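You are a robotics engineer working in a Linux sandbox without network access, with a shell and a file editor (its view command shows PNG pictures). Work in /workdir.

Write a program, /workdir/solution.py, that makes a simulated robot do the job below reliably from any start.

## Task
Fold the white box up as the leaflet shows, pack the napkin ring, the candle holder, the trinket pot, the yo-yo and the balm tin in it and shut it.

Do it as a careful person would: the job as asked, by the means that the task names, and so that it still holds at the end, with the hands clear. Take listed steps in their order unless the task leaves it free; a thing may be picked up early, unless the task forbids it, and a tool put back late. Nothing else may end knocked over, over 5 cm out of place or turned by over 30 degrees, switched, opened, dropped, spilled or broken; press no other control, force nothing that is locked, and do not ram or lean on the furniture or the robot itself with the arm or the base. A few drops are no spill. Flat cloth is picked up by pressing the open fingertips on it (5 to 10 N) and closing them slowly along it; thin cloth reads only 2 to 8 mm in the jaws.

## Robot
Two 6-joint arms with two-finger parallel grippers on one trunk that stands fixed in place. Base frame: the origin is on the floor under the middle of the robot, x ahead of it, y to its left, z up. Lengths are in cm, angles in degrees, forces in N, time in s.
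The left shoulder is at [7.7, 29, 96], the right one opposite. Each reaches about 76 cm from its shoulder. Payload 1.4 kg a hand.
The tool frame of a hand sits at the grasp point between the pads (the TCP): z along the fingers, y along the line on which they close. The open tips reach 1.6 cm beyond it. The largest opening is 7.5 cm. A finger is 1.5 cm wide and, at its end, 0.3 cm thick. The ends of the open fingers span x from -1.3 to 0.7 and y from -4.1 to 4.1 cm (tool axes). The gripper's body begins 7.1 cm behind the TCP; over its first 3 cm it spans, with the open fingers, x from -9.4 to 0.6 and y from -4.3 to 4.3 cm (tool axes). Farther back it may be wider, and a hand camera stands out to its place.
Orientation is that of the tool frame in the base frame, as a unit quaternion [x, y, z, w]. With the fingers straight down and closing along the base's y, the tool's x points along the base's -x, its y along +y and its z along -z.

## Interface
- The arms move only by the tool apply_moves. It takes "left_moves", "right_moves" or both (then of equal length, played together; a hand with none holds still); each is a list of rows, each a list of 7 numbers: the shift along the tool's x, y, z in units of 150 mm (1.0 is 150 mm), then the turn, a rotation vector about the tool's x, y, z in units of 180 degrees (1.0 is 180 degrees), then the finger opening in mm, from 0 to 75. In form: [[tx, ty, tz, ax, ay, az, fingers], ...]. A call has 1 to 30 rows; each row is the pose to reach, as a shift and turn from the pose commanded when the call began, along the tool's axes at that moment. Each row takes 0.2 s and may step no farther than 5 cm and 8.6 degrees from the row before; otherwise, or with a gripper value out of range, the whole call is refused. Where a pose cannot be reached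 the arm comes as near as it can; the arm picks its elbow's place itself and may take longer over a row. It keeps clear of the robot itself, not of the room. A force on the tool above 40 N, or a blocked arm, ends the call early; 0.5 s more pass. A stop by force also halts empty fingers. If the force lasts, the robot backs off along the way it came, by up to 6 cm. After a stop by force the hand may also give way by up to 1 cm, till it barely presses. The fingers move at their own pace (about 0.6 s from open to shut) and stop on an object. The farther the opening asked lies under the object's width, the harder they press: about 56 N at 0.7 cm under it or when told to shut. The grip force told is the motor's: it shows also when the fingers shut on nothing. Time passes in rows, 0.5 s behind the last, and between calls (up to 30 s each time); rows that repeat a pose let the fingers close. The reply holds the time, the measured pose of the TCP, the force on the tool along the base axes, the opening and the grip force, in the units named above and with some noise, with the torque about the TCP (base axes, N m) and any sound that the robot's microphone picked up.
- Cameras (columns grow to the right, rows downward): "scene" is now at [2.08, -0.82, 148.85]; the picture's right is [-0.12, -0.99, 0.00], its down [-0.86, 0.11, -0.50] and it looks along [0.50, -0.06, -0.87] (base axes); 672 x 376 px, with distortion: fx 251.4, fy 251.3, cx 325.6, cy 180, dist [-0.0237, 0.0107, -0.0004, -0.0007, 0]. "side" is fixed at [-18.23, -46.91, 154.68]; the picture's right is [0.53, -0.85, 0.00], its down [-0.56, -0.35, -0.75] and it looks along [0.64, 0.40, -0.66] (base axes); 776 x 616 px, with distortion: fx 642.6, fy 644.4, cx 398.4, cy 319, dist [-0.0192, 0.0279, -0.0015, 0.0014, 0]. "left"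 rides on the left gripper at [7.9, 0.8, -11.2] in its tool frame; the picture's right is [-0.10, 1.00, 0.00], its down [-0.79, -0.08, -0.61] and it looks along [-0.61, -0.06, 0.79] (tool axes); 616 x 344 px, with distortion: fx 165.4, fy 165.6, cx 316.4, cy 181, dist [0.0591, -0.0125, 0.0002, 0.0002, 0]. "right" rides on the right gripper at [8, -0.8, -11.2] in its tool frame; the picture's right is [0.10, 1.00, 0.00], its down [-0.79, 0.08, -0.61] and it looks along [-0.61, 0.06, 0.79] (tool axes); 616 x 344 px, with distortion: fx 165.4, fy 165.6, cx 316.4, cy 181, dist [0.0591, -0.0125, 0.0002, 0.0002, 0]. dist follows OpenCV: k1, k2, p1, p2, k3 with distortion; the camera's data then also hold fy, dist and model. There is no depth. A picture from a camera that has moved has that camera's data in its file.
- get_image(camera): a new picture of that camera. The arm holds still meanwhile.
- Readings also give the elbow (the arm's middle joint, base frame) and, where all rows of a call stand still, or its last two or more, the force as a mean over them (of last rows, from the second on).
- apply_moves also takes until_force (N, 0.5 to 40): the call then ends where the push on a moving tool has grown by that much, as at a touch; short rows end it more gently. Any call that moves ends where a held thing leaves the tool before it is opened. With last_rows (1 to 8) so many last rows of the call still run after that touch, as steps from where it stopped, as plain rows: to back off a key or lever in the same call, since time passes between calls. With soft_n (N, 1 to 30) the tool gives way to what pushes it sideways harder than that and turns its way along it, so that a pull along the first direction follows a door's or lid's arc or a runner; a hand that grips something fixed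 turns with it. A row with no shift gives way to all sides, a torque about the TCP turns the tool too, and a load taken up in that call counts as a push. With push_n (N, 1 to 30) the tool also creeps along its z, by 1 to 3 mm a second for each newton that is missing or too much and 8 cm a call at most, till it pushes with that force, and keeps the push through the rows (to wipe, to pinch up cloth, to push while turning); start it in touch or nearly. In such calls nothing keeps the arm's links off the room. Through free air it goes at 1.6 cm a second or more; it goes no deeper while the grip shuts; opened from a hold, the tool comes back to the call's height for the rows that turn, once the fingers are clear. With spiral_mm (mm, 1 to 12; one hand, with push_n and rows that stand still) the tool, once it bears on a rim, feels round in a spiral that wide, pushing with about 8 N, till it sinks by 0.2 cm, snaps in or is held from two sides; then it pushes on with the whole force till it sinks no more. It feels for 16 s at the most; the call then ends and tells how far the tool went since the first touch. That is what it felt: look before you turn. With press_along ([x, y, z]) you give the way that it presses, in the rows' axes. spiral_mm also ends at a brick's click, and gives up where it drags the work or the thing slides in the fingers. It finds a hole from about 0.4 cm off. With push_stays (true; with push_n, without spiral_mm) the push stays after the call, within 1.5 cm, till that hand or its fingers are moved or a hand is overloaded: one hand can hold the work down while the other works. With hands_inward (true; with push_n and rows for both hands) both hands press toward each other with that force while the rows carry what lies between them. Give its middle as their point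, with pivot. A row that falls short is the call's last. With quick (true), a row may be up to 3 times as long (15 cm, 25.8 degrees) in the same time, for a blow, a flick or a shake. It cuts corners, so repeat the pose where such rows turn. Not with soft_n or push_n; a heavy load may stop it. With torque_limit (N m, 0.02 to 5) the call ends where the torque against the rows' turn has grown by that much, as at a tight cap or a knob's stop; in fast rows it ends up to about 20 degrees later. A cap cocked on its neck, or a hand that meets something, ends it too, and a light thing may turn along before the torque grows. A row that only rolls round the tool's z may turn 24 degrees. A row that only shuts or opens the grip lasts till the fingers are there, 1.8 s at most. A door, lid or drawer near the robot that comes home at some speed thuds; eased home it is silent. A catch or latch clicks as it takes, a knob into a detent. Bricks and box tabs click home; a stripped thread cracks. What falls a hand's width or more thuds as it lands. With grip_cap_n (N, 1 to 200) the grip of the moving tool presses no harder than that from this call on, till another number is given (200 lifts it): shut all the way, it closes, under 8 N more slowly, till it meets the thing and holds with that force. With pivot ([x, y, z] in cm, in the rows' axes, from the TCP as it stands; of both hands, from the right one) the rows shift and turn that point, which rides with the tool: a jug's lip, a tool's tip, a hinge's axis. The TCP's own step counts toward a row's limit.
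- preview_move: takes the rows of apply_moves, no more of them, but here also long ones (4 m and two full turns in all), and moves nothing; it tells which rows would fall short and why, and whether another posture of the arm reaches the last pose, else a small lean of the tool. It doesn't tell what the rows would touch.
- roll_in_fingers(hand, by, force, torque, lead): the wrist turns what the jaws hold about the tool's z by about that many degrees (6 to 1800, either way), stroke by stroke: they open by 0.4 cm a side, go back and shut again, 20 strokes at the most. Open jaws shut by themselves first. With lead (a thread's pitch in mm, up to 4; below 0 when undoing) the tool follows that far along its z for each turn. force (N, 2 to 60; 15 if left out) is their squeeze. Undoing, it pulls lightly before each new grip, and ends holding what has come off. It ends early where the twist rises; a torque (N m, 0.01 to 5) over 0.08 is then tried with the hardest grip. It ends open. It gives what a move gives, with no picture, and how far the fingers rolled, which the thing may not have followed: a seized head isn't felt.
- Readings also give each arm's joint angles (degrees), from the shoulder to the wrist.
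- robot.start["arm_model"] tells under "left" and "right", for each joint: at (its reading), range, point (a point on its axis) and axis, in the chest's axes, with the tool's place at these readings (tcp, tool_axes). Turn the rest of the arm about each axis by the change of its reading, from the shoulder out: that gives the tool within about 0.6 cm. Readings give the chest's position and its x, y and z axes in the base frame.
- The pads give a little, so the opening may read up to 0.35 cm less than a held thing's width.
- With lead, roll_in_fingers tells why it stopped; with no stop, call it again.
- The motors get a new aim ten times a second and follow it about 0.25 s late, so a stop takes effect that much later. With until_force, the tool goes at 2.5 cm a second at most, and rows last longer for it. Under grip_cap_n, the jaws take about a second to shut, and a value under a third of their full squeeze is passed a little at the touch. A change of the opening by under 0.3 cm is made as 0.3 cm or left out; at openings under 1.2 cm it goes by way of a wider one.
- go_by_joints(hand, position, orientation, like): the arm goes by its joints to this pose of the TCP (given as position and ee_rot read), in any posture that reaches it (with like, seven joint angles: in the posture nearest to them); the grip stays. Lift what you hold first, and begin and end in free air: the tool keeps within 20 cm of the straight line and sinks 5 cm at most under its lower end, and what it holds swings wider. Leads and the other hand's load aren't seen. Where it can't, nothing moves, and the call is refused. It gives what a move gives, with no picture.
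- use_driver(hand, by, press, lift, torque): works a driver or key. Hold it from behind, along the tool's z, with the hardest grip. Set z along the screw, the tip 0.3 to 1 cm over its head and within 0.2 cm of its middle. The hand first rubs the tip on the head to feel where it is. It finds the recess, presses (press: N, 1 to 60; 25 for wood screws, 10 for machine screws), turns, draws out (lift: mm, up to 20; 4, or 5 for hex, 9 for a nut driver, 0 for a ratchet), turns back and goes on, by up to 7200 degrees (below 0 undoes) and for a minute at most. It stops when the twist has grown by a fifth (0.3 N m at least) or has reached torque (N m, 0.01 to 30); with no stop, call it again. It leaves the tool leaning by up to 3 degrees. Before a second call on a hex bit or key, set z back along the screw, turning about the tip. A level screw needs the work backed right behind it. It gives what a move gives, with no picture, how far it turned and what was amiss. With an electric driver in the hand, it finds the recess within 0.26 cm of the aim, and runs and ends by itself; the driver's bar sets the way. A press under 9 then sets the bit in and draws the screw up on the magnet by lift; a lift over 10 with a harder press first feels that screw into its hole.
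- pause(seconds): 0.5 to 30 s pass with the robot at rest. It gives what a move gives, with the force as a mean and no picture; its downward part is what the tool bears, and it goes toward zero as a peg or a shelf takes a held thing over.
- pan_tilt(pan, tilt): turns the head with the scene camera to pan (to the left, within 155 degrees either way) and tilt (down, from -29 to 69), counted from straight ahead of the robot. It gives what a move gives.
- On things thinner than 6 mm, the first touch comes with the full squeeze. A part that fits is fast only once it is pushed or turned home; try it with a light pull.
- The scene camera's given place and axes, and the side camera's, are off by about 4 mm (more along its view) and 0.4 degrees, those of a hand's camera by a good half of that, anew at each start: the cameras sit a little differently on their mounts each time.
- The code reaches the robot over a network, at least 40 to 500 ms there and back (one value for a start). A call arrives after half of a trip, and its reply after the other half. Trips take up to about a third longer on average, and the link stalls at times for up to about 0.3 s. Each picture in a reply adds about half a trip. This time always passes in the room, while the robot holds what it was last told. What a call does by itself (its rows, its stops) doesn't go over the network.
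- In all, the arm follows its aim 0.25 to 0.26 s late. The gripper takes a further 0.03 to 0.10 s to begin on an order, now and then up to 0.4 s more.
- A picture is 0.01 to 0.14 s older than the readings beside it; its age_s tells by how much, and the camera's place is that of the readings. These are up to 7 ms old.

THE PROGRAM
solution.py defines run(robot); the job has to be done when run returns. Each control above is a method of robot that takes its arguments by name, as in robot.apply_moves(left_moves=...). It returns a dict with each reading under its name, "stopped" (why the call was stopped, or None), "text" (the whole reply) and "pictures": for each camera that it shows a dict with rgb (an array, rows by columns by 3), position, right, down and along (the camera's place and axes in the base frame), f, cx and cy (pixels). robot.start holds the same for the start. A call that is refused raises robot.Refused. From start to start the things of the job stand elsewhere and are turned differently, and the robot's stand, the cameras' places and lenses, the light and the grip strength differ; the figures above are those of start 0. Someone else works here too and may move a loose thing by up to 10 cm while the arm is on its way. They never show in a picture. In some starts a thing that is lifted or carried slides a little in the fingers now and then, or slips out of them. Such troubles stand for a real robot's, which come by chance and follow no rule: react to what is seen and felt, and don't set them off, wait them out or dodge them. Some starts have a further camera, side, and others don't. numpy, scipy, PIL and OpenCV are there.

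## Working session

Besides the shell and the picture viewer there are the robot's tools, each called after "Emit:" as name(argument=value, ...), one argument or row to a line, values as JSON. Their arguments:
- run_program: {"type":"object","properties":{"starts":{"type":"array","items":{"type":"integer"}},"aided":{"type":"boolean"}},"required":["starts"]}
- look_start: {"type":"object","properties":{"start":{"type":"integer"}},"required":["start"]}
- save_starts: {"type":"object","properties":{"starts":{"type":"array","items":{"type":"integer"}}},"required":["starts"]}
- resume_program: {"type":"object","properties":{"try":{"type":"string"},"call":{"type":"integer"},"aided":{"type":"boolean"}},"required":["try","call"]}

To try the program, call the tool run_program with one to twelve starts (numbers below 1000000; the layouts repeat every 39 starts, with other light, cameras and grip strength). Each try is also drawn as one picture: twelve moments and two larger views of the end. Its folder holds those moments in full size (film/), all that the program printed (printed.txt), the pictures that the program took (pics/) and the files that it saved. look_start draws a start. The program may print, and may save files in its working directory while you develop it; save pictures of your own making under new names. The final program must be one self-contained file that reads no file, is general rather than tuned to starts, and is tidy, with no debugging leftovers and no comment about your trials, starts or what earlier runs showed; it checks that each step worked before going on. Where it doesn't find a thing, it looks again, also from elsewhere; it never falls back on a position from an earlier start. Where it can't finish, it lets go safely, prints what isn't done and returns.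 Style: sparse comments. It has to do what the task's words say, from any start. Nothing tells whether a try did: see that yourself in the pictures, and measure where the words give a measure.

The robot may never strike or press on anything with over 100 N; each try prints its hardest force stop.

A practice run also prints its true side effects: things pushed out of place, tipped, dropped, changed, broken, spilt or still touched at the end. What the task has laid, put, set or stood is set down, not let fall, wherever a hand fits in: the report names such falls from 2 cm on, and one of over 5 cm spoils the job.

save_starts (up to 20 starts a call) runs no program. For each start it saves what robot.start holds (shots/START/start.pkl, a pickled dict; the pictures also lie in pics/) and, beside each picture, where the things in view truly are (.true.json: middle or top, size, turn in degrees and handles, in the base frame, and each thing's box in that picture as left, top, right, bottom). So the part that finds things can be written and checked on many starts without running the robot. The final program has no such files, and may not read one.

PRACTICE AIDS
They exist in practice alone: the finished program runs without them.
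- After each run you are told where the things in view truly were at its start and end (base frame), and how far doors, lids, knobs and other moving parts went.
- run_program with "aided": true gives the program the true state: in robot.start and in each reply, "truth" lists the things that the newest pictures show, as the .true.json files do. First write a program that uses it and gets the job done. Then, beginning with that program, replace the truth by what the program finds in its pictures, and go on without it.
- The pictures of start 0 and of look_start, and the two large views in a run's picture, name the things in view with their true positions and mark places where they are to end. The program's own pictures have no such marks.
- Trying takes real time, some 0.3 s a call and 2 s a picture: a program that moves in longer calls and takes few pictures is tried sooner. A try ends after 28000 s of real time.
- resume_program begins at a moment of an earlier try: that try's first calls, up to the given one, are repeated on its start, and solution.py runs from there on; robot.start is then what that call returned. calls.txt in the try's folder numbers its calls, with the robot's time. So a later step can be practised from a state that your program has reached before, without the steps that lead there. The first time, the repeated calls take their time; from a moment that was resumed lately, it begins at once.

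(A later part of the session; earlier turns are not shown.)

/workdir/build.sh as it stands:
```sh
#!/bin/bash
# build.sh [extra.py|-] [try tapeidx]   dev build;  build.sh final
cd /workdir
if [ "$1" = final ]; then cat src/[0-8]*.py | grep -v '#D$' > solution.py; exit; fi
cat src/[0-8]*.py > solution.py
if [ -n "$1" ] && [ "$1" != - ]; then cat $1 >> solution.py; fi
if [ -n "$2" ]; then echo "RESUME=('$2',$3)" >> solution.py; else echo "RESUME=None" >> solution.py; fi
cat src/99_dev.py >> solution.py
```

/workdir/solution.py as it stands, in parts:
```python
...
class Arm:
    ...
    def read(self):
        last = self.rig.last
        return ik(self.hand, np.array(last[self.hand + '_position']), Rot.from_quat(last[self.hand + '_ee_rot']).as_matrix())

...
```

```bash
cd /workdir && cat src/74_pack.py src/77_close.py
```

```text
# ---------------------------------------------------------------- packing

# the four corners of the box and its middle, with the tilt at which the tapered fingers clear the walls there
BERTHS = [(1, 1, 33), (-1, 1, 33), (1, -1, 21), (-1, -1, 21), (0, 0, 27)]
TILTS = {name: tilt for name, (_, _, tilt) in zip(THINGS, BERTHS)}


def bearing(arm, p):
    return np.degrees(np.arctan2(p[1] - 30 * SIDE[arm.hand], p[0] - 6))


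class Packer(Folder):
    def locate(self, names):
        """Find things from the head, and from the right hand where that fails."""
        self.park(*self.arms)
        feet = self.room.feet[self.box.distance(self.room.feet) > 1.5]
        for outlook in (None, ((34, -12, 20), lean(20, 0)), ((40, 2, 20), lean(30, 20)), ((50, -14, 18), lean(15, 30))):
            if names and outlook:
                self.right.swing(np.add(outlook[0], Z * TABLE), outlook[1], grip=75, hold=2)
            if names:
                view = self.view('right' if outlook else 'scene')
                names = [name for name in names if not self.see(view, name, feet)]
        if names:
            raise Failed('I cannot find the ' + ' and the '.join(names))

    def see(self, view, name, feet):
        foot, score = spot(view, name, feet)
        if score > .42:
            self.things[name] = foot = pinpoint(view, name, foot)
        DEV.thing(name, foot, score, view.told[0])  #D
        return score > .42

    def look_inside(self, name):
        """Note where in the box a thing lies, if it does."""
        self.hover(self.right, *self.box.pose(0, 0, 0, lean(90, 29)), grip=75, height=11)
        self.look('right')
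        feet = self.box.c + cuboid(np.arange(-5.4, 5.5, .3), np.arange(-5.4, 5.5, .3), [CARD]) @ self.box.B.T
        for other in (name, *self.packed):
            foot, score = spot(self.views[-1], other, feet)
            if score > .3:
                self.packed[other] = self.box.local(foot)
            DEV.thing(other, foot, score, 'inside')  #D
        return name in self.packed

    def grip_pose(self, name, foot, azimuth, tilt):
        return foot + Z * (THINGS[name][1] - 1), lean(azimuth, tilt)

    def best_grip(self, name, foot, arms, tilts, turns=range(-135, 136, 15)):
        """The easiest way for the open fingers to stand around a thing at foot: arm, azimuth and tilt."""
        others, width = [n for n in self.things if n != name], min(7.5, 2 * THINGS[name][0] + 1.5)
        ways = [(abs(tilt - 25) / 12 + abs(turn) / 60 + 2 * (arm is self.left), arm, bearing(arm, foot) + turn, tilt)
                for arm in arms for tilt in tilts for turn in turns]
        best = .15, None
        for _, arm, azimuth, tilt in sorted(ways, key=lambda way: way[0]):
            p, R = self.grip_pose(name, foot, azimuth, tilt)
            gap = self.clearance(arm, p, R, width, others)
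            if gap > best[0] and self.clearance(arm, *self.above(arm, p, R, 9), 7.5) > .3:
                best = gap, (arm, azimuth, tilt)
                if gap > .7:
                    break
        return best[1]

    def holds(self, arm, name):
        return abs(arm.width - 2 * THINGS[name][0] + .1) < .5

    def pick(self, name, arm, azimuth, tilt):
        DEV.step(f'pick {name} {arm.hand} {azimuth:.0f} {tilt}')  #D
        was, width = self.things.pop(name), min(75, 20 * THINGS[name][0] + 15)
        near = was + cuboid(np.arange(-13, 13, .4), np.arange(-13, 13, .4), [0.])
        for far in (3.5, 1.5):
            self.hover(arm, *self.grip_pose(name, was, azimuth, tilt), grip=75)
            if not self.see(self.view(arm.hand), name, near[self.box.distance(near) > 1.5]):
                raise Moved(f'the {name} is not where it was')
            off, was = np.linalg.norm(self.things[name] - was), self.things[name]
            if off > far:
                raise Moved(f'the {name} has moved')
            if off < 1.5:
                break
        p, R = self.grip_pose(name, self.things.pop(name), azimuth, tilt)
        arm.move((p + Z * 2.3, R), grip=width, step=2, hold=2, cap=15)
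        arm.true_up()
        arm.to(p, step=.8, hold=1)
        arm.move(grip=0, hold=7)
        DEV.say('gripped', arms=[arm])  #D
        if not self.holds(arm, name):
            raise Moved(f'the {name} is not in the fingers')
        self.carried = arm, p, R

    def carry(self, arm, name, foot, azimuth, tilt):
        """Bring the held thing to foot, low but for where walls are in the way; set it down and open the jaws a little."""
        p, R = self.grip_pose(name, foot, azimuth, tilt)
        low = TABLE + THINGS[name][1] - 1
        start, held = self.above(arm, *arm.aim, low - TABLE + 3.2)
        shares = np.linspace(0, 1, 41)
        line = start + (p - start) * [1, 1, 0] * shares[:, None]
        walled = np.flatnonzero(self.box.distance(line, standing=True) < 6.5)
        k = max(0, walled[0] - 1) if len(walled) else 20
        half, over = held @ turned(turn_of(held.T @ R) * shares[k]), self.above(arm, p, R, low - TABLE + (6.6 if len(walled) else 3.2))
        for way in ([(start, held), (line[k], half)], [(np.r_[line[k, :2], over[0][2]], half), over], [(p + Z * 1.1, R)]):
            arm.move(*way, step=2, turn=5, hold=2)
            DEV.say('carry', arms=[arm])  #D
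            if not self.holds(arm, name):
                self.carried = None
                raise Moved(f'the {name} has slipped out')
            arm.true_up()
        self.carried = None
        arm.to(p, step=.4, hold=2)
        DEV.thing(name, foot, 0, 'down')  #D
        arm.move(grip=20 * THINGS[name][0] + 5, hold=4)

    def shift(self, name, fits):
        """Move a thing to the nearest bare place that fits and where the right hand can take it again; false if there is none."""
        way = self.best_grip(name, self.things[name], self.arms, (22, 10, 0, 32, 40, 47, -15, -30, -37))
        if way is None:
            return False
        arm, _, tilt = way
        feet = self.room.feet[(self.room.inland[self.room.cell(self.room.feet)] > 4) & (self.room.feet[:, 0] > 28)][::3]
        apart = np.min([np.linalg.norm(feet - p, axis=1) for n, p in self.things.items() if n != name] + [np.full(len(feet), 9)], 0)
        cost = np.linalg.norm(feet - self.things[name], axis=1) + 5 * (9 - apart)
        good = (apart > 6) & fits(feet) & (np.linalg.norm(feet[:, :2] - [6, -30], axis=1) < 54)
        for foot in feet[good][np.argsort(cost[good])][:240:4]:
            down = self.best_grip(name, foot, [arm], [tilt], range(-90, 91, 30))
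            if down and self.best_grip(name, foot, [self.right], [TILTS[name]], range(-90, 91, 30)):
                break
        else:
            return False
        self.park(*(other for other in self.arms if other is not arm))
        self.pick(name, *way)
        DEV.step(f'shift {name} to {foot[:2]}')  #D
        self.carry(arm, name, foot, down[1], tilt)
        self.things[name] = foot
        arm.move(grip=min(75, 20 * THINGS[name][0] + 15), hold=1)
        self.rise(arm)
        return True

    def berth(self, radius):
        """The first free place in the box, or else the top of what lies there: where to set a thing down, side and tilt."""
        options = []
        for sx, sy, tilt in BERTHS:
            at = np.array([(4.8 - radius) * sx, {-1: radius - 6.3, 0: .6, 1: 7 - radius}[sy], CARD])
            overlap = max((THINGS[n][0] + radius - np.linalg.norm(p - at) for n, p in self.packed.items()), default=0)
            options.append((at, sx, tilt, 0) if overlap < .6 else (at + Z * 2.2, 0, tilt, 9 - overlap))
        return min(options, key=lambda option: option[3])[:3]

    def pack(self, name):
        """The fingers don't fit into a corner, so a thing is set down short of it and pushed there."""
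        arm, box, radius = self.right, self.box, THINGS[name][0]
        at, sx, tilt = self.berth(radius)
        if not self.best_grip(name, self.things[name], [arm], [tilt]):
            self.shift(name, lambda feet: box.distance(feet) > 8)
        way = self.best_grip(name, self.things[name], [arm], [tilt, TILTS[name]])
        if way is None:
            raise Failed(f'I cannot reach the {name}')
        self.pick(name, *way)
        DEV.step('pack ' + name)  #D
        self.carry(arm, name, box.at(*at), box.yaw + 90, way[2])
        if sx:
            R = box.B @ rot(Y, -19 * sx) @ lean(90, way[2])
            p = box.at(sx * (6.4 - 2 * radius), at[1], 1.2) - R[:, 1] * sx * (radius + .25)
            arm.move((p, R), step=.3, turn=3, hold=2)
            arm.move((p - box.B @ X * .25 * sx + Z * .3, R), self.above(arm, p - box.B @ X * sx * 2, R, 7), step=1)
        if not self.look_inside(name):
            raise Moved(f'the {name} is not in the box')


# ---------------------------------------------------------------- shutting

class Closer(Packer):
    def behind_lid(self, back, lid, r=4.8):
        return self.box.on('lid', 0, 13.02 + r, -.2, back=back, lid=lid)

    def find_lid(self):
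        """From above a lid ajar looks shut, so the right hand looks along it as well."""
        def fitting(angles):
            box = copy.deepcopy(self.box)
            box.a['back'], box.a['lid'] = angles
            play = np.r_[1, 1, 2, [4 if name in ('back', 'lid', 'flap') else 1 for name in NAMES[1:]]]
            share, count, _ = fit([copy.copy(view) for view in views], box, play, [8, 5, 3, 2, 2])
            log('     lid', angles, round(share, 2), count, round(box.a['back']), round(box.a['lid']))  #D
            return count * (3 - 2 / max(share, .1)), box

        self.park(self.left)
        self.hover(self.right, *self.box.pose(0, -15, 0, lean(82, 40)), grip=0)
        views = [self.view('scene'), self.view('right')]
        states = (0, 0), (16, 2), (40, 8), (55, 20), (65, 35), (78, 45), (90, 58), (90, 70), (90, 81), (90, 90)
        merit, box = max(map(fitting, states), key=lambda result: result[0])
        if merit < 40:
            self.look('scene', loose={'back': (-4, 100)})
            raise Moved('the box has moved')
        self.box.c, self.box.yaw = box.c, box.yaw
        self.box.a.update(back=box.a['back'], lid=box.a['lid'])
        log('   lid', self.box.a['back'], self.box.a['lid'], DEV.now('back'), DEV.now('lid'))  #D

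    def lift_lid(self):
        """Lift back wall and lid by the flap, so that a finger fits under them."""
        arm, box = self.left, self.box
        DEV.step('lift', 'flap', 'lid', 'back')  #D

        def pinch(share, out=2.4):
            back, lid, flap = 42 * share, 28 * share, box.a['flap'] - 8 * share
            return box.on('flap', 0, 27.8 + out, back=back, lid=lid, flap=flap), box.B @ roll(back + lid + flap - 90, 25)

        self.hover(arm, *pinch(0, 8), grip=25)
        self.look('left', loose={'flap': (box.a['flap'] - 14, box.a['flap'] + 14)})
        arm.move(pinch(0, 8), pinch(0, 5.5), hold=2, cap=10)
        arm.true_up()
        arm.move(pinch(0), step=.8)
        arm.move(grip=0, hold=6)
        DEV.say('pinched', 'flap', arms=[arm])  #D
        if not .1 < arm.width < 1:
            raise Failed('the flap is not in the fingers')
        arm.move(*map(pinch, np.linspace(.1, 1, 10)), step=1.2, turn=4, hold=2)
        DEV.say('lifted', 'back', 'lid', 'flap', arms=[arm])  #D
        arm.move(*map(pinch, np.linspace(.9, .5, 5)), step=1.5, turn=5)
        arm.move(grip=30, hold=3)
        arm.move(pinch(.47, 7))
        box.a.update(back=16, lid=2)

    def raise_lid(self):
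        """Stand the back wall up once, so that it stays half way, and remain behind the lid."""
        arm, box = self.left, self.box
        DEV.step('raise', 'flap', 'lid', 'back', 'wing L', 'wing R')  #D
        arm.trim = np.zeros(6)
        arm.move(box.pose(0, 35, 12, roll(-30)), box.pose(0, 33, 3, roll(-55)), grip=0, cap=200)
        arm.move(box.pose(0, 25, 2, roll(-57)), box.pose(0, 23, 6, roll(-64)), box.pose(0, 21, 9, roll(-68)), step=1.2)
        arm.move(box.pose(0, 15, 12, roll(-68)), box.pose(0, 11, 10.5, roll(-65)), step=1.2, hold=1, force=box.B @ [0, -3, 0])
        arm.move((self.behind_lid(66, 29, 4.5), box.B @ roll(-62)), (self.behind_lid(80, 32, 4.5), box.B @ roll(-60)),
                 step=.6, hold=2, force=box.B @ [0, -5, -1])
        DEV.say('up', 'back', 'lid')  #D
        arm.move((self.behind_lid(50, 18, 4.5), box.B @ roll(-65)), step=1, hold=1, force=NOTHING)
        box.a.update(back=57, lid=3)

    def straddle(self, slope):
        """One fingertip on the back wall and one on the lid, which rises by slope."""
        top, low = self.behind_lid(90, 90 - slope), self.box.at(0, 8.1, 4.2)
        _, y, z = (top - low) @ self.box.B
        return (top + low) / 2, self.box.B @ roll(np.degrees(np.arctan2(-z, -y))), 10 * math.hypot(y, z)

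    def bring_lid_over(self):
        """The right fingers keep the box from sliding while the left ones tip the lid over it."""
        left, right, box = self.left, self.right, self.box
        DEV.step('over', 'flap', 'lid', 'back', 'front', 'wing L', 'wing R')  #D

        def pose(back, lid, swing, width):
            R = box.B @ roll(-swing)
            return self.behind_lid(back, lid) + R[:, 1] * width / 2, R, width * 10

        self.rise(right)
        right.move(box.pose(0, -13, 10, roll(40)), box.pose(0, -10.5, 4.2, roll(55)), step=2, hold=2)
        right.true_up()
        right.to(box.at(0, -8.3, 4.2), step=.6, hold=1)
        left.move(*(pose(50, 14, 65, width) for width in (1.5, 3, 4.5, 6)), step=.5, hold=1)
        for stage, down in (((85, 25, 60, 6.6), 1), ((90, 42, 56, 6.6), 2), ((90, 55, 47, 6), 3)):
            self.play({left: left.plan(pose(*stage), step=.6, turn=3, hold=2, force=box.B @ [0, -3, -down]),
                       right: right.plan(hold=2, force=box.B @ [0, 3, 0])})
            DEV.say(stage, 'back', 'lid')  #D
        left.move(self.straddle(31), step=.5, turn=3, hold=2, force=box.B @ [0, -4, -3])
        box.a.update(back=90, lid=61)
        self.play({left: left.plan(hold=2, force=box.B @ [0, -1, -3]),
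                   right: right.plan(box.pose(0, -13, 6, roll(55)), box.pose(0, -14, 14, roll(55)), hold=2, force=NOTHING)})
        self.look('scene', 'right', loose={'lid': (20, 86), 'flap': (30, 90)})

    def tuck(self):
        """The right jaws bend the flap under and take the lid down, the left ones push back and finish."""
        left, right, box = self.left, self.right, self.box
        DEV.step('tuck', 'flap', 'lid', 'back', 'front', 'wing L', 'wing R')  #D
        slope, rest, R = 90 - box.a['lid'], box.a['flap'], box.B @ roll(55)

        def at_flap(slope, flap, off=.15):
            return box.on('flap', 0, 30.3, -off, back=90, lid=90 - slope, flap=flap) + R[:, 1] * 1.5, R

        def push(slope, flap, left_slope):
            size = min(.5 * (flap - rest), crease_moment(.5, flap)) / 2.5
            c, s = cos_sin(slope)
            self.play({left: left.plan(self.straddle(left_slope), step=.3, turn=2, hold=3, force=box.B @ [0, -size * c, -3]),
                       right: right.plan(at_flap(slope, flap), step=.3, hold=3, force=box.B @ [0, c, -.7 * s] * size)})
            DEV.say(f'e{slope:.0f} f{flap:.0f}', 'back', 'lid', 'flap')  #D

        if not 20 < slope < 42:
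            raise Failed('the lid does not come over')
        right.move(at_flap(slope, rest, 1.2), grip=30, hold=2)
        right.true_up()
        right.contact = TIP - Y * 1.5
        for flap in (rest, 75, 95, 112):
            push(slope, max(flap, rest), 31)
        for slope, flap in ((22, 110), (17, 107), (14, 104), (12, 102)):
            push(slope, flap, slope + 3)
        self.play({left: left.plan(hold=4, force=box.B @ [0, -2, -6]),
                   right: right.plan((at_flap(12, 90, 1.5)[0] + Z * .3, R), step=.3, hold=2, force=NOTHING)})
        DEV.say('let go', 'back', 'lid', 'flap')  #D
        right.move(box.pose(0, -11, 11, roll(45)), grip=0)
        left.move(self.straddle(3), step=.3, turn=2, hold=3, force=box.B @ [0, -2, -7])
        DEV.say('down', 'back', 'lid', 'flap')  #D
        box.a.update(lid=88, flap=90)

    def press_shut(self):
        left, right, box = self.left, self.right, self.box
        DEV.step('press', 'flap', 'lid', 'back', 'front', 'rim', 'inner', 'wing L', 'wing R')  #D
        right.contact = TIP
        right.move(box.pose(0, -5.3, 10, roll(30)), grip=0, hold=2)
        right.true_up()
        right.to(box.at(0, -5.3, 5.3), step=.5, hold=3)
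        DEV.say('pressed', 'back', 'lid', 'flap')  #D
        if left.force.any():
            left.move(force=NOTHING, hold=1)
            left.move((left.aim[0] + box.B @ [0, 2, 3], left.aim[1]), box.pose(0, 18, 14, roll(-20)))
        right.to(box.at(0, -5.3, 9), step=.5)
        box.a.update(back=89, lid=91, flap=89)
```

```bash
cd /workdir && ./build.sh && python3 -c "import ast;ast.parse(open('solution.py').read())" && ls runs | tail -12 && df -h /workdir | tail -1 && du -sh runs
```

```text
064_start11
064_start21
064_start35
064_start4
065_start0
065_start15
065_start21
065_start28
065_start35
065_start36
065_start4
065_start5
/dev/vda        252G  5.7G   76G   8% /
4.1G	runs
```

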